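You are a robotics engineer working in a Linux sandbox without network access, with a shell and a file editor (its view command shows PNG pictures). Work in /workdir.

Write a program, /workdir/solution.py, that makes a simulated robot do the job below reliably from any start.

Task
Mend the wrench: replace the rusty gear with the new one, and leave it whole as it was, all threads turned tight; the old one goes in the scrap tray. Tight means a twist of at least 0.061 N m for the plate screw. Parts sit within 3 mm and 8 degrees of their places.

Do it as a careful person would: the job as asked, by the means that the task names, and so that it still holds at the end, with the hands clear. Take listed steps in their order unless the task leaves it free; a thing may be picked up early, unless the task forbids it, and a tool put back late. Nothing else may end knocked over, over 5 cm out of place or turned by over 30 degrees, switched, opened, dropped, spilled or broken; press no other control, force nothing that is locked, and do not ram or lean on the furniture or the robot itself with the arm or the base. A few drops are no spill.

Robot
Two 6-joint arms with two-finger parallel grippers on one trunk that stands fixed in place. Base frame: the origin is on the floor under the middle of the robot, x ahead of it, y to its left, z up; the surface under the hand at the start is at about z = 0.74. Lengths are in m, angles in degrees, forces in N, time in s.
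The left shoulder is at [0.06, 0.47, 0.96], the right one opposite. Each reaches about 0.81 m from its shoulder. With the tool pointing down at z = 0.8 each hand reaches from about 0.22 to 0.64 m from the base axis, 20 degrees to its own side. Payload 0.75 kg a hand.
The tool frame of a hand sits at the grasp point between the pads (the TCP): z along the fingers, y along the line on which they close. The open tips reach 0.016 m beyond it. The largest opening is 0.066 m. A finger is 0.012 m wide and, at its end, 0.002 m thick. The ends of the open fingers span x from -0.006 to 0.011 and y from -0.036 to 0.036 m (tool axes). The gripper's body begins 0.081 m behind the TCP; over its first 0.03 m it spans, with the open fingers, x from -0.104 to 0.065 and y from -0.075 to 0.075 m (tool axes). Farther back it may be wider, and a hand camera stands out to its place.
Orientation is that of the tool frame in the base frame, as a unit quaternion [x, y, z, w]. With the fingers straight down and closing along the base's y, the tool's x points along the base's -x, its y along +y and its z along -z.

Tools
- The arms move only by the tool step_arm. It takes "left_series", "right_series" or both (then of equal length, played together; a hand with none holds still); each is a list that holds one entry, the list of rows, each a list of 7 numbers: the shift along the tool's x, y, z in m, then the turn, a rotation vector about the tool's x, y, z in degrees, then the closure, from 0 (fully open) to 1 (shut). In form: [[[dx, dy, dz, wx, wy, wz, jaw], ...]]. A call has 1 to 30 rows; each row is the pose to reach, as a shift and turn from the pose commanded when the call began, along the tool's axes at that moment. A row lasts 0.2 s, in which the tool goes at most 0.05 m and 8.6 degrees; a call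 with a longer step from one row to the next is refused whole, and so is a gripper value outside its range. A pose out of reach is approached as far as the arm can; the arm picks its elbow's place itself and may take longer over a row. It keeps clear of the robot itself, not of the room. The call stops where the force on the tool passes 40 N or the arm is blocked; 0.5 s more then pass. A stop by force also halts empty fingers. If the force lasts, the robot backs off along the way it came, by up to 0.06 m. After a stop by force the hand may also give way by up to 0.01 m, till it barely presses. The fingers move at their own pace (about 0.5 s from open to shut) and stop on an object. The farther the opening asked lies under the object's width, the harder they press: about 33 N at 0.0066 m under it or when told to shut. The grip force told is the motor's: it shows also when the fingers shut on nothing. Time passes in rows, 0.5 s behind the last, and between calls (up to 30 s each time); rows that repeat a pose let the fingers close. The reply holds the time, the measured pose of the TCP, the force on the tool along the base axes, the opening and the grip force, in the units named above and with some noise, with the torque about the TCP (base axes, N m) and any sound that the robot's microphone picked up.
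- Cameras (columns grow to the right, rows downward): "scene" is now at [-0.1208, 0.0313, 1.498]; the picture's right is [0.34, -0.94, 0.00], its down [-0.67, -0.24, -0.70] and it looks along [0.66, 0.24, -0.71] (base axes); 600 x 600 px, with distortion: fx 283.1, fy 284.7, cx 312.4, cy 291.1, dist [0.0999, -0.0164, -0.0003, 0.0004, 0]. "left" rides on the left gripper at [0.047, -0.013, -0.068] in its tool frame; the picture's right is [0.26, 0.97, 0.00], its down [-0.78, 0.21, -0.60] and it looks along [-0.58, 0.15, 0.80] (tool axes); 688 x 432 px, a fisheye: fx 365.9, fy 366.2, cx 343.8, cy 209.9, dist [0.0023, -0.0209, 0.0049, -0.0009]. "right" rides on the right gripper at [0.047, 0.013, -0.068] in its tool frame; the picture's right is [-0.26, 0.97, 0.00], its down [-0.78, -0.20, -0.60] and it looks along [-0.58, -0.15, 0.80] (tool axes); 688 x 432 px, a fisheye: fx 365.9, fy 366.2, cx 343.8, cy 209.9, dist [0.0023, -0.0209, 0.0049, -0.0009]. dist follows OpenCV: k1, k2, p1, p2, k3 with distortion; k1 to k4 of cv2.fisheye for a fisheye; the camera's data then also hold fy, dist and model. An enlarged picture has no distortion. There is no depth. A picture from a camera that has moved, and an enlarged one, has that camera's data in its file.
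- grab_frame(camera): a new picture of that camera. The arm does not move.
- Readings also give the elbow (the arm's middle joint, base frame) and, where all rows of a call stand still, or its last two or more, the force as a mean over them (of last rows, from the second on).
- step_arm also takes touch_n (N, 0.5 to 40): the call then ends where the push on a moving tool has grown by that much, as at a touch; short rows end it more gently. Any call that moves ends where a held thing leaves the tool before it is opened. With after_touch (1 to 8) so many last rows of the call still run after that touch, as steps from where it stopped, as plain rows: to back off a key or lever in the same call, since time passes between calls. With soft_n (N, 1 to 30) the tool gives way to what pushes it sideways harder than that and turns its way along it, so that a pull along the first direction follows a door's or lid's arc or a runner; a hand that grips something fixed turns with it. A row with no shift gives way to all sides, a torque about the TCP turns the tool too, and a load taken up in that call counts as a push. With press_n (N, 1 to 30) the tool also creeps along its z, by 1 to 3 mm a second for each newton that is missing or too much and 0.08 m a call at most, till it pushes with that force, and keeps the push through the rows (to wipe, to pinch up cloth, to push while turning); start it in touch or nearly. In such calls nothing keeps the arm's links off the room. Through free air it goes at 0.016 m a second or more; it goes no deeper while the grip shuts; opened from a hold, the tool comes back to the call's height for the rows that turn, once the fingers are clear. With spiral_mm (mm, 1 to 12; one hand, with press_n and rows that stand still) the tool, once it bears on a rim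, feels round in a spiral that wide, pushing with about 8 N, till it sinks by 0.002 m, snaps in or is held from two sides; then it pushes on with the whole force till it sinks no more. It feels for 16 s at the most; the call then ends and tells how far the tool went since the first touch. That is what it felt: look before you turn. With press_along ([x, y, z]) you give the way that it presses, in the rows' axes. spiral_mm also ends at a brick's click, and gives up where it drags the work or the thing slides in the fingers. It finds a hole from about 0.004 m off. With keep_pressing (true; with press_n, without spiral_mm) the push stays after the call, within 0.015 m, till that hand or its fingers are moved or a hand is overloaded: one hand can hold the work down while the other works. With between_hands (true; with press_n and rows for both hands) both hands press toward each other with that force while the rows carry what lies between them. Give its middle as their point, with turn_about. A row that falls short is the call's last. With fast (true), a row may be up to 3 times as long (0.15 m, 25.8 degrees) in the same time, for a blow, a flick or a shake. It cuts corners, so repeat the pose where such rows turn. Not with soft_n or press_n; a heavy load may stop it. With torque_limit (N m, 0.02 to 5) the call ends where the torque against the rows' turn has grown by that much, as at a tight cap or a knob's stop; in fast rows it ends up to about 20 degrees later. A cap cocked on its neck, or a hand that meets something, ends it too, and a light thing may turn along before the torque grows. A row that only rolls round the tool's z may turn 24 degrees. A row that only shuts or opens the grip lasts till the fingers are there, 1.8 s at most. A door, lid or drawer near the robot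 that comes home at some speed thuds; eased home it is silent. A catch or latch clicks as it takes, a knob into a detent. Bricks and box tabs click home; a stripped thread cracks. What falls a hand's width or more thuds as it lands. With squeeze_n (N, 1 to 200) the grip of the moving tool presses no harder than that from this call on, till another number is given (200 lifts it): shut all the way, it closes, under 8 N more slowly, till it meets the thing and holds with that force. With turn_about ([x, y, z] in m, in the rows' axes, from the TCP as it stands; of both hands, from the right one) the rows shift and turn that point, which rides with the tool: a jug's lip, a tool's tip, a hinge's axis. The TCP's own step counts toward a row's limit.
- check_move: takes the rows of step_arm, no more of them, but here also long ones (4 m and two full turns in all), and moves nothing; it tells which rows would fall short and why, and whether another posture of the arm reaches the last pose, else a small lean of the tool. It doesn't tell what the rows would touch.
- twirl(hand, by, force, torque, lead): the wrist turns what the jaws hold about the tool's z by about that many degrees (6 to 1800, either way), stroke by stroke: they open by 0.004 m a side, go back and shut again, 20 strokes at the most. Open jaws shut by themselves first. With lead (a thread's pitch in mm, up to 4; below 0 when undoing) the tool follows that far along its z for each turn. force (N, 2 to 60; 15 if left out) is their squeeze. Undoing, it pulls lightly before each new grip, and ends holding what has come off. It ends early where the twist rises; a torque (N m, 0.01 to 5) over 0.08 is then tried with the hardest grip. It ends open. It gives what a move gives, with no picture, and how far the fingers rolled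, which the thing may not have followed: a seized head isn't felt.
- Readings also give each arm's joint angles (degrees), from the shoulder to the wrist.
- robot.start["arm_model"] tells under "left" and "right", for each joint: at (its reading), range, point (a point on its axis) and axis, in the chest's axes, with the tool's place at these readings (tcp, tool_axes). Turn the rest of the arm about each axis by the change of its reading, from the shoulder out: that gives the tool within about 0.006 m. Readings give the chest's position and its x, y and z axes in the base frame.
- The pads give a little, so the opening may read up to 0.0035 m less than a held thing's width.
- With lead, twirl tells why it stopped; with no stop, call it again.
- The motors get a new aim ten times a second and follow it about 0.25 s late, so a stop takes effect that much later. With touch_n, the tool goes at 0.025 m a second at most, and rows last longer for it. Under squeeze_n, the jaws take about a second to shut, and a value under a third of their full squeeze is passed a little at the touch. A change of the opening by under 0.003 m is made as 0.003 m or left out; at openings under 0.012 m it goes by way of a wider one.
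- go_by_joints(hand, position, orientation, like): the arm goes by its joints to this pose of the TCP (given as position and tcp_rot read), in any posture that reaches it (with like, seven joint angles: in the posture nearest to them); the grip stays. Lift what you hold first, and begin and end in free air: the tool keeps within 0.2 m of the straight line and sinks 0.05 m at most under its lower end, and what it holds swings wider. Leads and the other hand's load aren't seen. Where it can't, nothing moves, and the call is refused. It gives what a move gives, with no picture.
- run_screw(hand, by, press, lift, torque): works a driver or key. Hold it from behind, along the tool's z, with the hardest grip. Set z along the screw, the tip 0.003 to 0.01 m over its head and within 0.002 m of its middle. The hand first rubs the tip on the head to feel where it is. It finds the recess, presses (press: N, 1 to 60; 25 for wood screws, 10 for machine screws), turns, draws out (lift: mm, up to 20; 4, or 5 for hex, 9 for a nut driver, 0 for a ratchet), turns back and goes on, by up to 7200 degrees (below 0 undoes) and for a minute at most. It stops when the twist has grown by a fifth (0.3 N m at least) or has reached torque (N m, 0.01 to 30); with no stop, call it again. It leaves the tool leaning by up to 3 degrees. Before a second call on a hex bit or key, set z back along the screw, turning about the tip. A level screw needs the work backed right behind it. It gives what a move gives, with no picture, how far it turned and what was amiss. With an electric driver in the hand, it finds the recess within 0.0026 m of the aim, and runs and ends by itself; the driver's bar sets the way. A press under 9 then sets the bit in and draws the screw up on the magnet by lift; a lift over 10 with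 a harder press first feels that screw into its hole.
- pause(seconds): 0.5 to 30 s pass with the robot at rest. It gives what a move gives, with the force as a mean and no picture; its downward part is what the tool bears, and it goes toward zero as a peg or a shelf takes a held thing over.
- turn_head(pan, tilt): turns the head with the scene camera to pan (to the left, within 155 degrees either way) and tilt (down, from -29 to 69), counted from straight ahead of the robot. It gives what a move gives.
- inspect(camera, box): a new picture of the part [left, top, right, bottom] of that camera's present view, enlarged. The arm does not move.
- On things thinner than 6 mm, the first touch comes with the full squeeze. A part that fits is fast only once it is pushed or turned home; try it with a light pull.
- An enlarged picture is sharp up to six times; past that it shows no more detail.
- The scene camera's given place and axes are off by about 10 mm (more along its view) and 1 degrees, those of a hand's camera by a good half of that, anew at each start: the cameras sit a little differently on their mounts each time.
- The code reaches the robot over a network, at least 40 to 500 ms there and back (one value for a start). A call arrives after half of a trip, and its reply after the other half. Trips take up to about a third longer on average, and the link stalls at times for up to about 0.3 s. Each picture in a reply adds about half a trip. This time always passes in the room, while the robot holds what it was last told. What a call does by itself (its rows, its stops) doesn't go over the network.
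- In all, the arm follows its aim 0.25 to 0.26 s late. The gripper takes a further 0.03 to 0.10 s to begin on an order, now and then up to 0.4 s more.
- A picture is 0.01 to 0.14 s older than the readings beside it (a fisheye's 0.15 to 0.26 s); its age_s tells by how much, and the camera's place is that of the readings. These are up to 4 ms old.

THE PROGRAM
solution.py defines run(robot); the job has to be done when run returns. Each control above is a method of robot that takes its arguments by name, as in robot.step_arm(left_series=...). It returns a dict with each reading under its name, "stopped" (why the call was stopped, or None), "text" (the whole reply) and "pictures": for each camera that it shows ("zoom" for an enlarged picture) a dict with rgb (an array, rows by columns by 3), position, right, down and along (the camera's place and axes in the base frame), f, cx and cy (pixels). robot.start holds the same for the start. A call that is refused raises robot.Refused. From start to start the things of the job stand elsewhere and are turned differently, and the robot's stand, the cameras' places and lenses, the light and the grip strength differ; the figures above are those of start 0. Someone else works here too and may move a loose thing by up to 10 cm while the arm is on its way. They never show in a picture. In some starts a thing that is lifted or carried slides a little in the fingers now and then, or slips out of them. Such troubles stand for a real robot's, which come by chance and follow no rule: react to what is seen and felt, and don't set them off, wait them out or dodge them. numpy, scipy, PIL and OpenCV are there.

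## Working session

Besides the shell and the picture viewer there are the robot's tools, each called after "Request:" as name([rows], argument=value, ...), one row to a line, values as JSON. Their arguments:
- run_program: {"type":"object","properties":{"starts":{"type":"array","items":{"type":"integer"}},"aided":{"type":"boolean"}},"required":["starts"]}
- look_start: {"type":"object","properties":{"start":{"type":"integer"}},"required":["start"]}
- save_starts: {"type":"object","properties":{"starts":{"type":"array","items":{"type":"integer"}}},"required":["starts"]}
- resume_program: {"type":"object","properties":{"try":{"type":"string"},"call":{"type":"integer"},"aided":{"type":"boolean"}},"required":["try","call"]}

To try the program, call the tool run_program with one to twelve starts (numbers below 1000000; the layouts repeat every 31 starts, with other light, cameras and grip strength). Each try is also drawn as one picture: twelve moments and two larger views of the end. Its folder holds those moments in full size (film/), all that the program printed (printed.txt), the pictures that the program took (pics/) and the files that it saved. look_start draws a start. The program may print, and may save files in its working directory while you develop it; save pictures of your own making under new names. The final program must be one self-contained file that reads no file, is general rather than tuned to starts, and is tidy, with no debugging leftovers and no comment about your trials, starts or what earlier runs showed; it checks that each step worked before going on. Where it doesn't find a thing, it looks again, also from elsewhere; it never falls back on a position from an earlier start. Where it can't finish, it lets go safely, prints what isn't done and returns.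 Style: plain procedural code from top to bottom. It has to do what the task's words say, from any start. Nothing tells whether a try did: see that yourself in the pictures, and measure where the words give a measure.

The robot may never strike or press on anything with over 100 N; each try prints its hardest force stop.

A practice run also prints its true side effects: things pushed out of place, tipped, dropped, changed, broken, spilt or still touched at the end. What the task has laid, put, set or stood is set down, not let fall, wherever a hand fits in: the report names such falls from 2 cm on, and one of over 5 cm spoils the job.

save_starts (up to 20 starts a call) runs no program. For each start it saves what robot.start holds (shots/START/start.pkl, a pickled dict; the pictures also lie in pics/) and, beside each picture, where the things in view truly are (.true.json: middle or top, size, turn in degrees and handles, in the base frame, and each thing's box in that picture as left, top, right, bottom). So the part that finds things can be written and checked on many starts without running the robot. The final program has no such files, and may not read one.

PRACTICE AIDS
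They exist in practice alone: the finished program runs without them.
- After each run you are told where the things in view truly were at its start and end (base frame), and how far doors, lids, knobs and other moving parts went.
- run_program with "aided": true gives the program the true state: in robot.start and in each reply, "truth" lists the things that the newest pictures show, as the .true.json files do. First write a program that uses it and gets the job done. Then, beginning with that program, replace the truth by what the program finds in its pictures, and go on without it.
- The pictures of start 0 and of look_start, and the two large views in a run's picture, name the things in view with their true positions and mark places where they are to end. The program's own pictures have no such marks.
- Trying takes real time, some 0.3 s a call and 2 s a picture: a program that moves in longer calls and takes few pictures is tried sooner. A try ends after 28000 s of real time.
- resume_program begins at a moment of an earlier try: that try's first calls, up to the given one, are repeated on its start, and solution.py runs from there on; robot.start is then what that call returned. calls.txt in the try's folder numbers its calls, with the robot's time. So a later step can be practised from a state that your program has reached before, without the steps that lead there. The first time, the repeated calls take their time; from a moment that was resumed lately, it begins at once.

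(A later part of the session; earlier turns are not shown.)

```bash
cd /workdir && for s in 0 1 2 3; do echo == $s; grep -n "=====\|Unfinished\|Error" runs/028_start$s/log.txt | head -8 | cut -c1-160; grep -n "STOP" runs/028_start$s/log.txt | head -3 | cut -c1-220; done; sed -n '/===== lever/,$p' runs/028_start0/log.txt | cut -c1-205 | sed -n 1,70p
```

```text
== 0
23:[21] ===== survey t 28.2 slack [ 0.   -0.75  0.57  0.25 -0.59 -0.24]
67:[53] ===== lever t 67.8 slack [ 0.   -0.52  0.28  0.08 -0.27 -0.26]
34732:    raise Unfinished("the plate's screws did not come loose")
34733:<run_path>.Unfinished: the plate's screws did not come loose
361:[306] step_arm STOP stopped in row 2 (left hand): the force on the tool passed its limit at 46 N (the readings are from after the stop); the commanded pose is now the measured one []
363:[307] step_arm STOP stopped in row 7 (left hand): the force on the tool passed its limit at 40 N (the readings are from after the stop); the commanded pose is now the measured one []
396:[335] step_arm STOP stopped in row 2 (left hand): the force on the tool passed its limit at 47 N (the readings are from after the stop); the commanded pose is now the measured one []
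== 1
23:[21] ===== survey t 27.9 slack [-0.08 -0.68  0.32  0.25 -0.47 -0.53]
186:    raise Unfinished(f"the {name} could not be taken")
187:<run_path>.Unfinished: the lever could not be taken
== 2
23:[21] ===== survey t 28.0 slack [ 0.   -0.95  0.85  0.25 -0.61  0.02]
77:[63] ===== lever t 80.5 slack [ 0.   -0.61  0.36 -0.41 -0.04  0.02]
11135:    raise Unfinished("the plate's screws did not come loose")
11136:<run_path>.Unfinished: the plate's screws did not come loose
111:[91] step_arm STOP stopped in row 2 (left hand): the force on the tool passed its limit at 45 N (the readings are from after the stop); the commanded pose is now the measured one []
631:[451] step_arm STOP stopped in row 3 (left hand): the arm was blocked (upper arm on something outside); the commanded pose is now the measured one ['the left upper arm leant on something, up to 103 N', 'hardest press
1400:[895] step_arm STOP stopped in row 4 (left hand): the force on the tool passed its limit at 64 N (the readings are from after the stop) (hand on the robot's body); the commanded pose is now the measured one ['hardes
== 3
23:[21] ===== survey t 31.6 slack [ 0.   -0.82  0.56  0.25 -0.62 -0.16]
74:[60] ===== lever t 87.3 slack [ 0.   -0.47  0.33  0.28 -0.34 -0.36]
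14706:    raise Unfinished("the plate's screws did not come loose")
14707:<run_path>.Unfinished: the plate's screws did not come loose
103:[83] step_arm STOP stopped in row 4 (left hand): the force on the tool passed its limit at 40 N (the readings are from after the stop); the commanded pose is now the measured one []
124:[99] step_arm STOP stopped in row 2 (left hand): the force on the tool passed its limit at 40 N (the readings are from after the stop); the commanded pose is now the measured one []
144:[114] step_arm STOP stopped in row 2 (left hand): the force on the tool passed its limit at 42 N (the readings are from after the stop); the commanded pose is now the measured one []
[53] ===== lever t 67.8 slack [ 0.   -0.52  0.28  0.08 -0.27 -0.26]
[54]    truth ratchet pawl (1 -29 6) y0 t0; gear (-82 135 0) y-123 t0; plate (1 -18 28) y0 t0; plate screw (-12 -50 20) y0 t0; plate screw (12 -50 20) y0 t0; lever (-9 101 0) y-90 t0; rusty gear (1 0 6) y0
[54] CHECKPOINT lever
[54] >> take plate 
[54] >> stroke near screw -260 
[55] glide miss [-0.3  0.6 -2.4] t 69.8 tool [ 2.63 99.46 88.44 -0.02  0.04 -0.2 ] lag [ 0.04 -1.23 -0.07 -0.15 -0.28  0.12] F [-0.4, 0.0, -5.5] T [-0.06, -0.08, 0.02] w 0.0238 0.1
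[57] glide miss [-2.6 -1.   2.6] t 75.8 tool [ -10.3   -50.8    83.42    0.44   -0.14 -142.5 ] lag [ 0.5  -0.18  0.36  0.24 -0.41 -0.07] F [-2.3, 5.1, 0.2] T [0.03, 0.01, 0.08] w 0.0159 0.0
[58] glide miss [-0.2 -0.4  1.8] t 77.1 tool [ -12.7   -51.33   71.89    0.08   -0.25 -141.6 ] lag [ 0.39  0.03  0.9   0.59 -0.55  0.19] F [0.5, 0.1, 3.9] T [0.1, 0.04, -0.15] w 0.0159 0.1
[59] roll t 78.4 tool [ -13.86  -50.9    68.07   -0.06   -0.18 -141.6 ] lag [ 0.38  0.03  0.13  0.45  0.28 -0.34] F [-0.5, 0.2, 1.8] T [0.03, -0.05, 0.06] w 0.0159 0.1
[60] steer miss [ 0.2 -0.  -9.9] t 79.7 tool [ -13.13  -51.62   59.6    -0.03   -0.27 -141.8 ] lag [ 0.33  0.13  0.09  0.28 -0.23 -0.22] F [-4.64, 6.39, 2.04] T [0.03, 0.11, 0.04] w 0.0159 0.1
[61] steer miss [-0.4  0.1 -5.3] t 81.0 tool [ -12.59  -51.74   54.99   -0.03   -0.29 -141.8 ] lag [ 0.33  0.18  0.06  0.29 -0.12 -0.21] F [-5.01, 6.44, 1.93] T [0.02, 0.14, 0.06] w 0.0159 0.0
[62] steer miss [ 0.5 -1.  -2.2] t 82.3 tool [ -13.34  -50.76   51.9     0.28   -0.05 -141.8 ] lag [ 0.31  0.17 -0.02  0.37 -0.34 -0.28] F [-4.21, 5.03, 2.05] T [-0.11, -0.03, 0.13] w 0.0159 0.1
[63] steer miss [ 1.  -1.2  0.3] t 83.7 tool [ -13.86  -50.6    49.45    0.44    0.06 -141.8 ] lag [ 0.25  0.14 -0.01  0.43 -0.63 -0.34] F [-7.13, 8.77, 2.09] T [0.06, 0.14, 0.08] w 0.0159 0.1
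[64] steer miss [ 0.6 -0.7  0.4] t 85.0 tool [ -13.46  -51.08   49.28    0.25   -0.02 -142.  ] lag [ 0.24  0.14 -0.06  0.34 -0.52 -0.08] F [-7.62, 9.42, 1.96] T [0.09, 0.0, 0.11] w 0.0159 0.0
[65] roll t 88.5 tool [-12.14 -48.9   49.58   0.7    0.4  117.7 ] lag [ 0.51 -0.12  0.52  0.29 -1.45  0.49] F [-4.6, 7.5, 8.0] T [0.03, -0.15, -0.14] w 0.0068 33.3
[66] set_jaws t 89.9 tool [-11.45 -53.09  49.47  -0.11  -0.27 117.8 ] lag [ 0.29 -0.14  0.54  0.32 -0.39  0.14] F [-2.94, 4.38, 2.33] T [0.09, 0.01, -0.13] w 0.0159 0.0
[66] << stroke (True, None)
[66] >> stroke near screw -260 
[67] step_arm  None ['left hand out of reach, approached as far as the arm can: row 2 (row 2: joint 6 at its end (1 is at the shoulder); short by 0.003 m and 10.0 degrees)']
[67] steer miss [0.2 1.3 5.3] t 91.0 tool [-13.04 -52.96  49.39  -0.11   0.21 123.  ] lag [ 0.32 -2.12  0.54 -0.09  0.52  0.11] F [-7.6, 9.8, 2.5] T [-0.06, -0.1, -0.1] w 0.0159 0.0
[68] steer miss [ 2.5 -0.1  4.9] t 92.4 tool [-15.04 -51.6   49.79   0.06   1.08 123.3 ] lag [ 0.43 -2.91  0.67 -0.67 -0.06  0.09] F [-0.15, 0.42, -1.46] T [-0.02, -0.16, -0.06] w 0.0159 0.5
[69] steer miss [ 4.1 -2.8  4.8] t 93.7 tool [-16.41 -48.99  49.92   0.32   2.09 123.5 ] lag [ 0.64 -3.74  0.89 -1.07 -0.97  0.38] F [1.31, -1.81, -4.36] T [-0.06, -0.13, 0.11] w 0.0159 0.5
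[70] steer miss [ 6.  -5.3  0.6] t 95.0 tool [-17.91 -46.54  54.11   0.5    3.41 123.3 ] lag [ 0.92 -4.4   1.56 -1.48 -2.91  1.2 ] F [0.72, -0.99, -5.36] T [-0.01, -0.15, 0.1] w 0.0159 0.1
[71] steer miss [ 9.  -4.8 -2.2] t 96.4 tool [-20.67 -46.97  56.87   0.5    4.34 123.5 ] lag [ 0.82 -4.9   2.46 -1.52 -4.53  1.16] F [-0.49, -0.47, -5.18] T [-0.04, -0.09, 0.1] w 0.0159 0.1
[72] roll t 99.9 tool [ -19.3   -49.05   61.      0.18    4.11 -140.  ] lag [ 0.78 -4.81  3.13 -1.45 -4.91 94.79] F [6.1, -6.3, -3.5] T [0.04, -0.01, 0.09] w 0.0159 0.0
[73] step_arm  None ['left hand out of reach, approached as far as the arm can: row 12 (row 12: joint 6 at its end (1 is at the shoulder); short by 0.003 m and 9.0 degrees)']
[73] steer miss [ -0.1  -4.5 -11.9] t 103.0 tool [-12.19 -47.33  61.58   0.5    1.89 134.4 ] lag [ 1.08 -4.7   2.97 -0.87 -1.97 85.24] F [5.0, -4.5, -4.3] T [-0.12, 0.0, 0.14] w 0.0159 0.0
[74] steer miss [  2.   -5.  -12.8] t 104.3 tool [-14.35 -46.91  62.49   0.78   1.98 134.  ] lag [ 0.98 -4.66  3.06 -0.21 -2.7  84.95] F [9.46, -11.14, -3.54] T [0.02, 0.08, 0.09] w 0.0159 0.1
[75] steer miss [  2.3  -5.2 -12.9] t 105.7 tool [-14.56 -46.68  62.59   0.88   2.03 133.9 ] lag [ 0.96 -4.82  3.36 -0.22 -2.95 85.23] F [4.91, -5.68, -3.55] T [-0.07, 0.02, 0.13] w 0.0159 0.0
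[76] steer miss [  2.   -5.  -13.1] t 107.0 tool [-14.36 -46.89  62.8    0.76   1.98 133.8 ] lag [ 0.95 -4.94  3.59 -0.1  -2.8  85.29] F [10.33, -11.83, -2.99] T [0.03, 0.12, 0.13] w 0.0159 0.0
[77] steer miss [-6.7 -5.4 -4.1] t 108.3 tool [ -6.53 -46.77  53.8    1.8   -1.14 133.2 ] lag [ 0.47 -2.09  3.93  3.27 -1.35 84.39] F [-5.92, 8.21, 15.19] T [-0.02, 0.21, -0.17] w 0.0156 0.0
[78] steer miss [-6.7 -5.4 -4.1] t 109.6 tool [ -6.56 -46.79  53.82   1.76  -1.28 133.8 ] lag [ 0.45 -1.87  3.45  3.13 -0.7  84.63] F [-0.96, 1.67, 18.64] T [0.28, 0.45, -0.22] w 0.0156 0.1
[79] steer miss [-6.6 -5.4 -4.2] t 110.9 tool [ -6.65 -46.77  53.88   1.84  -1.43 134.1 ] lag [ 0.41 -1.69  3.04  3.72 -0.64 84.31] F [-8.24, 10.58, 16.48] T [-0.04, 0.14, -0.17] w 0.0157 0.1
[80] steer miss [-6.7 -5.2 -4.2] t 112.2 tool [ -6.53 -46.98  53.88   1.9   -1.45 134.1 ] lag [ 0.4  -1.62  2.84  3.64 -0.67 84.33] F [-10.29, 13.71, 15.92] T [-0.15, 0.08, -0.17] w 0.0156 0.0
[81] steer miss [-6.8 -5.1 -4.2] t 113.5 tool [ -6.49 -47.15  53.89   1.98  -1.46 134.2 ] lag [ 0.36 -1.55  2.63  3.67 -0.55 84.22] F [-11.19, 14.74, 16.23] T [-0.12, 0.06, -0.17] w 0.0156 0.2
[82] steer miss [-6.9 -4.9 -4.2] t 114.8 tool [ -6.42 -47.32  53.89   1.95  -1.48 134.2 ] lag [ 0.34 -1.17  2.33  3.63 -0.53 84.26] F [-10.96, 14.83, 17.4] T [-0.13, 0.11, -0.15] w 0.0156 0.1
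[83] steer miss [-7.1 -4.9 -4.3] t 116.1 tool [ -6.18 -47.32  54.     2.12  -1.38 134.4 ] lag [ 0.33 -1.22  2.38  3.63 -0.6  84.13] F [-11.57, 16.04, 18.06] T [-0.16, 0.06, -0.18] w 0.0155 0.1
[84] steer miss [-7.1 -4.8 -4.3] t 117.5 tool [ -6.19 -47.41  54.     2.11  -1.38 134.4 ] lag [ 0.3  -1.12  2.1   3.7  -0.21 84.09] F [-7.03, 9.41, 18.22] T [0.19, 0.38, -0.16] w 0.0156 0.1
[85] steer miss [-7.2 -4.7 -4.3] t 118.8 tool [ -6.08 -47.52  54.     2.13  -1.36 134.4 ] lag [ 0.26 -1.07  1.94  3.69 -0.15 84.09] F [-11.36, 15.25, 16.87] T [-0.09, 0.07, -0.16] w 0.0155 0.0
[86] steer miss [-7.4 -4.4 -4.3] t 120.1 tool [ -5.89 -47.82  53.98   2.08  -1.4  134.4 ] lag [ 0.22 -1.    1.73  3.7   0.11 84.09] F [-10.26, 14.21, 16.57] T [-0.02, 0.14, -0.17] w 0.0156 0.1
[87] steer miss [-7.5 -4.3 -4.1] t 121.4 tool [ -5.76 -48.02  53.82   2.15  -1.4  134.5 ] lag [ 0.17 -0.78  1.7   3.72 -0.06 83.99] F [-11.69, 16.65, 18.87] T [-0.16, 0.1, -0.2] w 0.0155 0.1
[88] steer miss [-7.5 -4.2 -4.3] t 122.7 tool [ -5.91 -48.19  53.95   2.59  -1.98 134.4 ] lag [-0.16 -0.7   1.47  4.47  0.39 83.53] F [-10.14, 13.41, 18.14] T [0.0, 0.23, -0.18] w 0.0155 0.1
[89] steer miss [-9.8 -2.1 -4.2] t 124.0 tool [ -3.74 -50.16  53.84   2.28  -2.51 135.  ] lag [-0.31 -0.78  1.5   4.18  1.12 83.18] F [-8.82, 12.66, 17.39] T [0.27, 0.37, -0.11] w 0.0153 0.2
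[90] steer miss [-11.3  -0.2  -2.8] t 125.3 tool [ -2.44 -52.17  52.47   2.41  -3.16 135.1 ] lag [-0.62 -1.13  1.76  4.61  1.97 82.74] F [-10.04, 13.31, 14.59] T [0.03, -0.17, -0.04] w 0.016 0.6
[91] steer miss [-11.4  -0.1  -2.7] t 126.6 tool [ -2.4  -52.29  52.38   2.6   -3.46 135.2 ] lag [-0.87 -1.05  1.44  4.49  2.98 82.75] F [-9.39, 11.11, 15.29] T [0.33, 0.12, 0.01] w 0.016 0.6
[92] steer miss [-15.    3.5  -2.6] t 127.9 tool [  0.93 -55.89  52.28   2.43  -4.23 135.5 ] lag [-1.15 -1.39  2.4   4.78  3.18 82.25] F [-10.92, 13.3, 14.67] T [0.05, -0.15, -0.02] w 0.016 0.6
[93] roll t 131.4 tool [ 10.3  -53.51  53.19   2.14  -5.16  35.8 ] lag [-0.45 -1.69  3.1   5.37  3.52 82.6 ] F [-1.7, 5.9, 12.0] T [0.1, -0.18, -0.23] w 0.0 25.5
[94] set_jaws t 132.6 tool [  8.14 -54.45  49.18   2.26  -4.88  36.  ] lag [-0.64 -2.1   3.13  5.22  3.63 82.26] F [0.92, 1.41, 10.52] T [0.24, 0.2, -0.17] w 0.016 0.0
[94] << stroke (False, None)
[94] >> stroke near screw -260 
[95] glide miss [21.   5.8 12.7] t 135.7 tool [-11.64 -59.82  73.31   0.63  -0.42 -39.7 ] lag [-0.97 -3.26 -0.35 -0.93  2.35 83.64] F [3.0, -4.2, -4.5] T [0.04, 0.0, 0.09] w 0.016 0.0
[97] glide miss [  0.8 -12.4   9.1] t 142.3 tool [-13.53 -40.24  76.89   3.51   0.43 134.  ] lag [ 0.43 -4.14  1.81  3.11 -0.17 84.51] F [-1.9, 2.5, -4.4] T [-0.13, -0.04, 0.09] w 0.016 0.1
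[98] step_arm  None ['left hand out of reach, approached as far as the arm can: row 1 (row 1: joint 6 at its end (1 is at the shoulder); short by 0.002 m and 5.0 degrees)']
[98] glide miss [ -0.7 -12.3  -4.4] t 143.2 tool [-12.15 -40.37  78.1    3.5    0.13 132.7 ] lag [  1.21  -2.76   2.63   3.08  -2.39 128.52] F [-4.0, 3.1, -2.7] T [-0.14, -0.02, 0.11] w 0.016 0.1
[99] step_arm  None ['left hand out of reach, approached as far as the arm can: row 1 (row 1: joint 6 at its end (1 is at the shoulder); short by 0.0 m and 7.0 degrees)']
[99] glide miss [ -2.1 -11.4  -4.2] t 144.1 tool [-10.87 -41.2   77.84   3.3   -0.27 132.2 ] lag [  1.21  -2.78   2.74   3.32  -1.97 171.4 ] F [8.9, -10.4, -1.9] T [0.01, 0.1, 0.11] w 0.016 0.2
[100] roll t 146.1 tool [ -11.39  -39.34   77.29    3.74   -0.19 -143.2 ] lag [  1.18  -2.78   2.6    3.62  -2.32 171.78] F [0.5, -0.2, -3.4] T [-0.05, -0.14, -0.09] w 0.016 0.1
[101] step_arm  None ['left hand out of reach, approached as far as the arm can: row 11 (row 11: joint 6 at its end (1 is at the shoulder); short by 0.002 m and 3.0 degrees)']
[102] step_arm  None ['left hand out of reach, approached as far as the arm can: row 1 (row 1: joint 6 at its end (1 is at the shoulder); short by 0.001 m and 8.0 degrees)']
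[102] steer miss [ -0.9 -11.3 -31.6] t 150.1 tool [-12.16 -41.49  81.26   3.85  -0.63 131.8 ] lag [ 0.85 -2.72  3.11  4.13 -2.57 86.56] F [-1.8, 2.9, -1.7] T [-0.09, 0.02, 0.09] w 0.016 0.0
[103] steer miss [ -2.   -7.3 -37.4] t 151.4 tool [-11.22 -45.36  87.1    3.65  -1.36 131.5 ] lag [ 0.19 -2.41  3.51  4.54 -2.49 86.43] F [-5.9, 8.55, -1.18] T [-0.14, -0.05, -0.13] w 0.016 0.1
[104] steer miss [ -7.1  -3.5 -42.6] t 152.7 tool [ -6.45 -49.08  92.29   3.28  -2.42 132.1 ] lag [-0.24 -2.47  4.5   4.43 -2.02 86.07] F [-8.64, 12.38, -0.01] T [-0.14, 0.0, -0.09] w 0.016 0.1
[105] steer miss [-12.8  -2.7 -43.3] t 154.0 tool [ -1.1  -49.93  92.98   3.58  -3.62 132.2 ] lag [-0.54 -2.84  5.16  5.2  -0.42 85.89] F [-7.1, 9.84, 0.99] T [0.04, 0.13, -0.1] w 0.016 0.0
[106] steer miss [-17.3  -3.3 -35. ] t 155.3 tool [  3.01 -49.67  84.57   4.75  -5.18 132.7 ] lag [-1.08 -2.72  5.24  6.98  0.93 84.66] F [-8.49, 11.89, 0.48] T [0.05, 0.11, -0.1] w 0.016 0.0
[107] steer miss [-22.9  -0.8 -26.9] t 156.6 tool [  8.26 -52.26  76.42   4.95  -6.24 133.3 ] lag [-1.42 -3.12  5.88  7.35  2.34 84.02] F [-8.22, 11.87, 0.54] T [0.0, 0.12, -0.06] w 0.016 0.1
[108] steer miss [-29.8  -0.1 -23.7] t 157.9 tool [ 14.65 -53.08  73.17   5.54  -8.26 133.4 ] lag [-1.86 -2.92  6.11  9.16  4.43 83.18] F [-5.28, 7.28, 1.94] T [0.04, 0.1, -0.06] w 0.016 0.0
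[109] steer miss [-34.8  -0.4 -17.8] t 159.3 tool [ 19.25 -53.15  67.12   6.68  -9.7  133.9 ] lag [-2.3  -3.36  6.58 10.46  5.9  82.18] F [-9.43, 13.04, 0.96] T [-0.16, 0.0, -0.13] w 0.016 0.0
[110] steer miss [-37.9   1.5 -16. ] t 160.6 tool [ 22.14 -55.12  65.33   7.02 -10.34 134.1 ] lag [-2.66 -3.67  7.2  10.79  6.4  81.9 ] F [-8.3, 11.21, 1.12] T [0.05, 0.13, -0.07] w 0.016 0.1
[111] steer miss [-41.5   2.6 -15.4] t 161.9 tool [ 25.57 -56.31  64.69   7.16 -11.2  134.2 ] lag [-2.96 -3.73  7.26 11.39  7.74 81.59] F [-9.62, 13.63, 1.27] T [-0.03, 0.04, -0.08] w 0.016 0.0
[112] steer miss [-43.3   5.2 -16.4] t 163.2 tool [ 27.19 -58.88  65.69   7.26 -11.66 134.3 ] lag [-3.34 -4.08  7.92 11.63  7.92 81.34] F [-9.88, 13.85, 0.98] T [-0.14, -0.01, -0.09] w 0.016 0.0
```

```bash
cd /workdir && du -sh runs/028* | tr '\n' ' '; rm -f runs/028_start[023]/pic_* runs/028_start[023]/fit_*; rm -rf runs/028_start[023]/pics; sed -n '/===== survey/,$p' runs/028_start1/log.txt | cut -c1-200 | sed -n 1,50p
```

```text
65M	runs/028_start0 37M	runs/028_start1 58M	runs/028_start2 60M	runs/028_start3 [21] ===== survey t 27.9 slack [-0.08 -0.68  0.32  0.25 -0.47 -0.53]
[22]    truth gear (93 -30 0) y-116 t0; plate (0 -18 28) y0 t0; plate screw (-12 -50 20) y0 t0; plate screw (12 -50 20) y0 t0; lever (0 -38 32) y0 t0; rusty gear (0 0 6) y0 t0; wrench body (0 -119 0) 
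[22] CHECKPOINT survey
[22] >> take lever 
[23] glide miss [-0.6  1.4  0.4] t 30.2 tool [  0.51 -28.68  85.62  -0.2   -0.27  89.7 ] lag [ 0.13 -0.26  1.01  0.69 -0.52 -0.46] F [1.6, -2.5, 1.3] T [0.09, 0.02, 0.06] w 0.0243 0.1
[24] glide miss [ 0.5 -0.3  2.2] t 31.5 tool [ -0.58 -27.04  70.85   0.12  -0.04  89.8 ] lag [-0.1   0.06  0.78  0.74 -0.42 -0.21] F [-0.3, -0.4, 2.9] T [0.0, 0.0, -0.12] w 0.0243 0.1
[26] fit 0.1s cam [-0.13 -0.01  0.16 -0.05  0.01  0.01] board 100%/141 body 90%/122 plate 98%/159 lever 81%/137 rusty gear 82%/84 near screw 76%/121 far screw 87%/119
[26]      body on None [-0.1  -0.07  0.    0.    0.   -0.02] sd [0.16 0.18 0.   0.   0.   0.11]
[26]      lever on pawl [-0.08  0.11 32.    0.    0.   -0.14] sd [0.07 0.11 0.   0.   0.   0.3 ]
[27] steer miss [  0.8  -0.4 -10.5] t 33.6 tool [ -0.98 -26.88  61.04   0.08  -0.06  89.8 ] lag [-0.14  0.3   0.38  0.36  0.04 -0.4 ] F [0.08, -1.12, 3.1] T [0.08, 0.08, 0.11] w 0.0243 0.0
[28] steer miss [ 1.6 -1.6 -2.3] t 34.9 tool [ -1.66 -25.81  52.81   0.55   0.27  89.8 ] lag [-0.16 -0.02  0.35  0.36 -0.44 -0.38] F [-4.52, 4.55, 2.49] T [0.07, 0.11, 0.13] w 0.0243 0.2
[29] steer miss [ 0.5 -0.8  0.3] t 36.2 tool [ -0.67 -26.52  50.21   0.42  -0.01  89.7 ] lag [-0.21 -0.07  0.38  0.52 -0.5  -0.4 ] F [-5.56, 6.08, 2.21] T [0.05, 0.14, 0.04] w 0.0243 0.1
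[30] set_jaws t 37.3 tool [ -0.11 -26.65  50.31   0.35  -0.11  89.6 ] lag [-0.18 -0.06  0.39  0.57 -0.4  -0.32] F [-3.57, 3.6, 1.78] T [0.06, 0.14, 0.07] w 0.0128 31.5
[30] >> draw_off lever False 
[31] steer miss [ 0.4 -0.5 -0.1] t 38.7 tool [ -0.5  -26.2   50.41   0.51  -0.01  89.6 ] lag [-0.19 -0.46  0.12  0.45 -0.51 -0.34] F [-5.14, 5.68, -0.27] T [0.14, 0.0, 0.06] w 0.0128 31.3
[32] steer miss [-0.2  0.2 -0.6] t 40.0 tool [  0.11 -26.83  50.9    0.33  -0.09  89.6 ] lag [-0.16 -0.85 -0.1   0.39 -0.43 -0.24] F [-5.86, 6.11, -4.75] T [-0.09, -0.06, 0.06] w 0.0128 30.8
[33] steer miss [-0.2  0.2 -0.6] t 41.3 tool [  0.11 -26.83  50.9    0.33  -0.09  89.6 ] lag [-0.16 -1.26 -0.38  0.42 -0.33 -0.25] F [-4.35, 4.63, -7.97] T [0.08, 0.16, 0.11] w 0.0128 31.2
[34] steer miss [-0.2  0.2 -0.7] t 42.6 tool [  0.11 -26.83  50.99   0.32  -0.1   89.6 ] lag [-0.15 -1.67 -0.65  0.42 -0.33 -0.22] F [-4.15, 4.27, -11.58] T [-0.09, 0.09, 0.12] w 0.0128 30.9
[35] steer miss [-0.5  0.1 -0.8] t 43.9 tool [  0.37 -26.78  51.09   0.39  -0.17  89.6 ] lag [-0.16 -2.09 -0.88  0.53 -0.34 -0.28] F [-5.61, 6.26, -14.99] T [0.07, 0.16, -0.06] w 0.0128 31.0
[36] steer miss [-0.4  0.1 -0.9] t 45.2 tool [  0.3  -26.81  51.2    0.43  -0.14  89.6 ] lag [-0.16 -2.53 -1.09  0.54 -0.38 -0.26] F [-6.25, 6.88, -17.5] T [-0.07, -0.07, 0.08] w 0.0128 30.7
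[37] steer miss [-0.6  0.4 -1.7] t 46.5 tool [  0.51 -27.12  52.     0.44  -0.13  89.6 ] lag [-0.16 -2.96 -1.16  0.56 -0.53 -0.25] F [-3.33, 4.11, -18.5] T [0.09, 0.12, 0.06] w 0.0128 30.4
[38] steer miss [-0.9  0.7 -3.3] t 47.8 tool [  0.82 -27.41  53.59   0.52  -0.07  89.6 ] lag [-0.16 -3.39 -1.06  0.57 -0.75 -0.24] F [-0.71, -0.2, -18.98] T [0.19, 0.19, 0.0] w 0.0128 30.8
[39] steer miss [-0.8  0.7 -3.6] t 49.1 tool [  0.72 -27.41  53.89   0.54  -0.05  89.6 ] lag [-0.16 -3.85 -1.18  0.61 -0.49 -0.25] F [-1.56, 0.96, -23.38] T [-0.04, 0.01, 0.05] w 0.0128 30.6
[40] steer miss [-1.1  1.7 -4.9] t 50.3 tool [  1.04 -28.34  55.18   0.42  -0.03  89.6 ] lag [-0.16 -4.33 -1.05  0.53 -0.62 -0.22] F [4.92, -7.51, -23.25] T [0.24, 0.19, -0.09] w 0.0128 30.8
[41] steer miss [0.1 1.  5.2] t 51.6 tool [ -0.06 -27.71  55.1    0.64   0.27  89.6 ] lag [-0.17 -5.23 -0.86  0.39  0.07 -0.19] F [8.39, -12.35, -28.51] T [-0.12, -0.11, -0.03] w 0.0128 31.2
[42] steer miss [-1.   0.3 -0.6] t 53.1 tool [  0.91 -27.1   50.95   0.88   0.08  89.6 ] lag [-0.16 -0.5  -0.61  0.65 -0.36 -0.26] F [-5.95, 7.28, -4.2] T [0.0, -0.1, -0.06] w 0.0128 30.7
[43] steer miss [-1.   0.3 -0.6] t 54.4 tool [  0.91 -27.1   50.95   0.88   0.08  89.6 ] lag [-0.16 -0.56 -0.34  0.72 -0.53 -0.29] F [-5.47, 6.43, -2.56] T [0.09, 0.0, -0.07] w 0.0128 30.6
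[44] steer miss [-1.1  0.5 -0.6] t 55.7 tool [  1.02 -27.33  50.94   0.79   0.06  89.6 ] lag [-0.15 -0.55 -0.09  0.73 -0.49 -0.29] F [-0.54, 0.79, -1.39] T [0.21, 0.07, -0.04] w 0.0128 30.9
[45] steer miss [-1.   0.5 -0.6] t 57.0 tool [  1.02 -27.24  50.92   0.61   0.31  89.6 ] lag [-0.03 -0.55  0.15  0.45 -0.52 -0.03] F [-2.72, 2.37, -1.47] T [-0.02, -0.11, 0.04] w 0.0128 31.7
[46] steer miss [-1.   0.6 -0.4] t 58.3 tool [  1.01 -27.32  50.74   0.61   0.31  89.6 ] lag [ 0.01 -0.58  0.42  0.61 -0.55 -0.15] F [1.89, -3.09, 0.79] T [0.21, 0.1, 0.0] w 0.0128 31.0
[46] << draw_off False
[47] set_jaws t 59.5 tool [  1.02 -27.34  50.71   0.58   0.29  89.6 ] lag [ 0.01 -0.57  0.38  0.61 -0.5  -0.15] F [-1.53, 2.04, -0.25] T [-0.02, -0.06, 0.0] w 0.0238 0.0
[48] steer miss [-0.9  0.5 12.9] t 60.8 tool [  0.81 -27.78  60.06   0.28   0.23  89.8 ] lag [ 0.03 -1.74  0.65  0.67 -0.65 -0.15] F [3.18, -3.8, -4.32] T [-0.04, -0.1, -0.08] w 0.0238 0.2
[49] steer miss [-1.   0.8  2.7] t 62.1 tool [  0.85 -27.98  70.35  -0.08   0.05  90.  ] lag [ 0.07 -1.54  0.77  0.62 -0.51 -0.26] F [5.08, -6.87, -3.73] T [0.04, 0.01, -0.03] w 0.0238 0.0
[50] steer miss [-0.9  0.7 -2.3] t 63.4 tool [  0.73 -27.86  75.28  -0.21  -0.08  89.9 ] lag [ 0.08 -1.51  0.76  0.68 -0.23 -0.25] F [6.62, -8.62, -3.71] T [-0.05, -0.01, -0.05] w 0.0238 0.1
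[51] glide miss [-1.4  2.6 -3.3] t 64.7 tool [  2.06 -30.32  89.25  -0.58  -0.26  89.9 ] lag [ 0.07 -1.6   0.13  0.59 -0.41 -0.26] F [-0.4, 0.3, -4.7] T [0.0, -0.1, 0.0] w 0.0238 0.0
[52] glide miss [-0.6  1.5 -0.3] t 66.0 tool [  1.51 -29.33  86.29   0.05   0.14  89.9 ] lag [-0.15  0.11 -0.15  0.74 -0.05 -0.67] F [-6.7, 8.9, 0.7] T [-0.07, 0.04, -0.02] w 0.0238 0.0
[53] glide miss [-1.8  3.2 -0.1] t 67.3 tool [  2.62 -30.9   73.51  -0.38  -0.02  89.7 ] lag [-0.27  0.02  0.94  0.76 -0.38 -0.56] F [1.0, -2.0, 4.0] T [0.08, 0.01, 0.01] w 0.0238 0.0
[55] fit 0.1s cam [-0.14  0.08  0.01 -0.02  0.01  0.01] board 99%/113 body 93%/112 plate 99%/153 lever 80%/139 rusty gear 82%/84 near screw 78%/118 far screw 82%/122
[55]      body on None [ 0.36  0.16  0.    0.    0.   -0.11] sd [0.19 0.2  0.   0.   0.   0.11]
[55]      lever on pawl [ 0.08 -0.38 32.41  0.25  0.42 -0.14] sd [0.07 0.11 0.   0.   0.   0.31]
[56] steer miss [  1.2  -1.5 -20.6] t 69.4 tool [ -0.56 -26.16  71.54   0.77   0.68  89.7 ] lag [-0.29 -0.04  0.64  0.71 -0.34 -0.32] F [-0.68, 0.25, 1.69] T [-0.01, -0.03, -0.06] w 0.0238 0.0
[57] steer miss [ -0.1  -0.3 -20.4] t 70.7 tool [  0.62 -27.28  71.35   0.44   0.35  89.7 ] lag [-0.31 -0.06  0.65  0.79 -0.39 -0.31] F [0.31, -1.46, 1.91] T [-0.02, 0.11, -0.03] w 0.0238 0.0
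[58] steer miss [ -0.6   0.5 -11.8] t 72.0 tool [  1.08 -28.07  62.77   0.25   0.42  89.9 ] lag [-0.26  0.13  0.63  0.63 -0.25 -0.35] F [-0.3, -0.6, 2.59] T [0.0, -0.11, -0.05] w 0.0238 0.0
[59] steer miss [-0.9  0.6 -7. ] t 73.3 tool [  1.44 -28.18  57.89   0.25   0.41  89.9 ] lag [-0.24  0.22  0.67  0.72 -0.18 -0.44] F [0.39, -1.5, 3.3] T [0.05, -0.03, -0.04] w 0.0238 0.1
[60] steer miss [-0.   0.1 -3.6] t 74.6 tool [  0.63 -27.7   54.56   0.38   0.77  89.8 ] lag [-0.18  0.19  0.78  0.53 -0.39 -0.29] F [-0.78, 0.07, 2.39] T [-0.01, -0.06, 0.09] w 0.0238 0.0
[61] steer miss [-0.2  0.4 -0.5] t 75.9 tool [  0.82 -27.94  51.41   0.34   0.78  89.8 ] lag [-0.14  0.1   0.91  0.52 -0.35 -0.31] F [0.13, -1.1, 2.84] T [0.11, 0.0, -0.01] w 0.0238 0.0
[62] set_jaws t 77.0 tool [  1.01 -27.91  51.1    0.33   0.66  89.8 ] lag [-0.16  0.11  0.83  0.61 -0.2  -0.33] F [1.77, -2.42, 3.87] T [0.08, 0.08, 0.06] w 0.013 31.0
[62] >> draw_off lever False 
[63] steer miss [ 0.4 -0.4 -0.1] t 78.2 tool [  0.65 -27.49  51.2    0.41   0.82  89.8 ] lag [-0.13 -0.28  0.53  0.55 -0.45 -0.25] F [-2.3, 1.57, 1.27] T [0.01, -0.14, 0.08] w 0.013 30.7
```

```bash
cd /workdir && ls && wc -l src/*.py dev/*.py && cat src/a_math.py src/d_kin.py
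```

```text
dev
pics
runs
shots
solution.py
src
src_v1
src_v2
src_v3
start0
    95 src/a_math.py
   110 src/b_shape.py
   171 src/c_fit.py
    45 src/d_kin.py
    63 src/e_things.py
   329 src/f_arm.py
   194 src/g_eye.py
   350 src/h_job.py
    75 dev/ba.py
    35 dev/base.py
   105 dev/devkit.py
    34 dev/e1.py
    42 dev/geo.py
    25 dev/kin.py
    36 dev/lib.py
    11 dev/mk.py
    40 dev/model0.py
    12 dev/mont.py
     9 dev/ov.py
    14 dev/plot.py
    19 dev/projpart.py
    11 dev/t1.py
     9 dev/t10.py
     6 dev/t11.py
    20 dev/t12.py
    20 dev/t13.py
    18 dev/t14.py
     7 dev/t15.py
    17 dev/t16.py
    18 dev/t17.py
    18 dev/t18.py
    11 dev/t2.py
    38 dev/t20.py
    30 dev/t21.py
    12 dev/t22.py
    20 dev/t3.py
    21 dev/t30.py
     7 dev/t31.py
    10 dev/t32.py
    22 dev/t4.py
    11 dev/t5.py
    32 dev/t6.py
    16 dev/t7.py
    42 dev/t8.py
    25 dev/t9.py
    12 dev/x1.py
    55 dev/x10.py
    66 dev/x11.py
    32 dev/x12.py
    16 dev/x2.py
    20 dev/x20.py
    19 dev/x21.py
    31 dev/x22.py
    25 dev/x3.py
    17 dev/x4.py
    27 dev/x5.py
    10 dev/x6.py
    33 dev/x7.py
    29 dev/x8.py
    44 dev/x9.py
  2691 total
from types import SimpleNamespace

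import cv2
import numpy as np
from scipy.linalg import block_diag
from scipy.ndimage import gaussian_filter1d, maximum_filter1d
from scipy.signal import fftconvolve
from scipy.spatial import ConvexHull, KDTree
from scipy.spatial.transform import Rotation

MM = 0.001
DEG = np.pi / 180
UP = np.array([0.0, 0.0, 1.0])


# ---------------------------------------------------------------- poses

def turn(vector):
    return Rotation.from_rotvec(vector).as_matrix()


def turn_vector(matrix):
    return Rotation.from_matrix(matrix[:3, :3]).as_rotvec()


def frame(place=(0, 0, 0), axes=None):
    pose = np.eye(4)
    pose[:3, 3] = place
    if axes is not None:
        pose[:3, :3] = axes
    return pose


def yawed(degrees):
    return frame(axes=turn(UP * degrees * DEG))


def inverse(pose):
    return frame(-pose[:3, :3].T @ pose[:3, 3], pose[:3, :3].T)


def carry(pose, points):
    return np.asarray(points, float) @ pose[:3, :3].T + pose[:3, 3]


def nudged(pose, step):
    """The pose shifted, and turned about its own origin, along its parent's axes."""
    return frame(pose[:3, 3] + step[:3], turn(step[3:]) @ pose[:3, :3])


def gap(goal, pose):
    """The step that nudges pose onto goal."""
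    return np.r_[goal[:3, 3] - pose[:3, 3], turn_vector(goal[:3, :3] @ pose[:3, :3].T)]


def unit(vectors):
    return vectors / (np.linalg.norm(vectors, axis=-1, keepdims=True) + 1e-12)


def squared_up(axes):
    u, _, v = np.linalg.svd(axes)
    return u @ v


def spread(shift_mm, turn_deg):
    """A pose covariance from standard deviations, one number or three for each half."""
    return np.diag(np.r_[np.ones(3) * shift_mm * MM, np.ones(3) * turn_deg * DEG] ** 2)


# ---------------------------------------------------------------- cameras

def told_camera(picture):
    axes = np.array([picture["right"], picture["down"], picture["along"]]).T
    return frame(picture["position"], squared_up(axes))


def project(picture, points):
    """Pixels of points given in the camera's own axes."""
    x, y, z = np.moveaxis(np.asarray(points, float), -1, 0)
    k = picture.get("dist")
    if picture.get("model") == "fisheye":
        r = np.hypot(x, y) + 1e-12
        angle = np.arctan2(r, z)
        scale = angle * np.polyval([k[3], k[2], k[1], k[0], 1], np.minimum(angle, 1.3) ** 2) / r
        x, y = x * scale, y * scale
    else:
        x, y = x / np.maximum(z, 1e-4), y / np.maximum(z, 1e-4)
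        if k is not None:
            r2 = np.minimum(x * x + y * y, 3.0)
            scale = np.polyval([k[4], k[1], k[0], 1], r2)
            x, y = (x * scale + 2 * k[2] * x * y + k[3] * (r2 + 2 * x * x),
                    y * scale + 2 * k[3] * x * y + k[2] * (r2 + 2 * y * y))
    return np.stack([picture["f"] * x + picture["cx"] - 0.5,
                     picture.get("fy", picture["f"]) * y + picture["cy"] - 0.5], -1)


# ---------------------------------------------------------------- arm kinematics

JOINTS = [0, 1, 3, 4, 5, 6]


def arm_of(start, hand):
    model = start["arm_model"][hand]
    chest = frame(start["chest position"], squared_up(np.array(start["chest axes"]).T))
    return {"at": np.array(model["at"])[JOINTS] * DEG,
            "range": np.array(model["range"])[JOINTS] * DEG,
            "point": carry(chest, np.array(model["point"])[JOINTS]),
            "axis": unit(np.array(model["axis"])[JOINTS]) @ chest[:3, :3].T,
            "tool": chest @ frame(model["tcp"], squared_up(np.array(model["tool_axes"]).T))}


def forward(arm, angles):
    """The tool's pose at these joint angles, and its Jacobian."""
    pose, axes, points = np.eye(4), [], []
    spins = turn(arm["axis"] * (angles - arm["at"])[:, None])
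    for axis, point, spin in zip(arm["axis"], arm["point"], spins):
        axes.append(pose[:3, :3] @ axis)
        points.append(carry(pose, point))
        pose = pose @ frame(point - spin @ point, spin)
    pose = pose @ arm["tool"]
    return pose, np.hstack([np.cross(axes, pose[:3, 3] - np.array(points)), axes]).T


def angles_for(arm, goal, angles):
    """The joint angles nearest to the given ones that put the tool at, or near, the goal."""
    for _ in range(50):
        pose, jacobian = forward(arm, angles)
        error = gap(goal, pose)
        if np.abs(error).max() < 1e-6:
            break
        change = np.linalg.solve(jacobian.T @ jacobian + 1e-7 * np.eye(6), jacobian.T @ error)
        angles = np.clip(angles + change * min(1, 0.25 / np.abs(change).max()), *arm["range"].T)
    return angles


def overreach(arm, goal):
    """How far the wrist lies beyond easy reach, with the tool at the goal."""
    shoulder, elbow, wrist = arm["point"][[1, 2, 4]]
    reach = 0.978 * (np.linalg.norm(elbow - shoulder) + np.linalg.norm(wrist - elbow))
    return np.linalg.norm(carry(goal @ inverse(arm["tool"]), wrist) - shoulder) - reach
```

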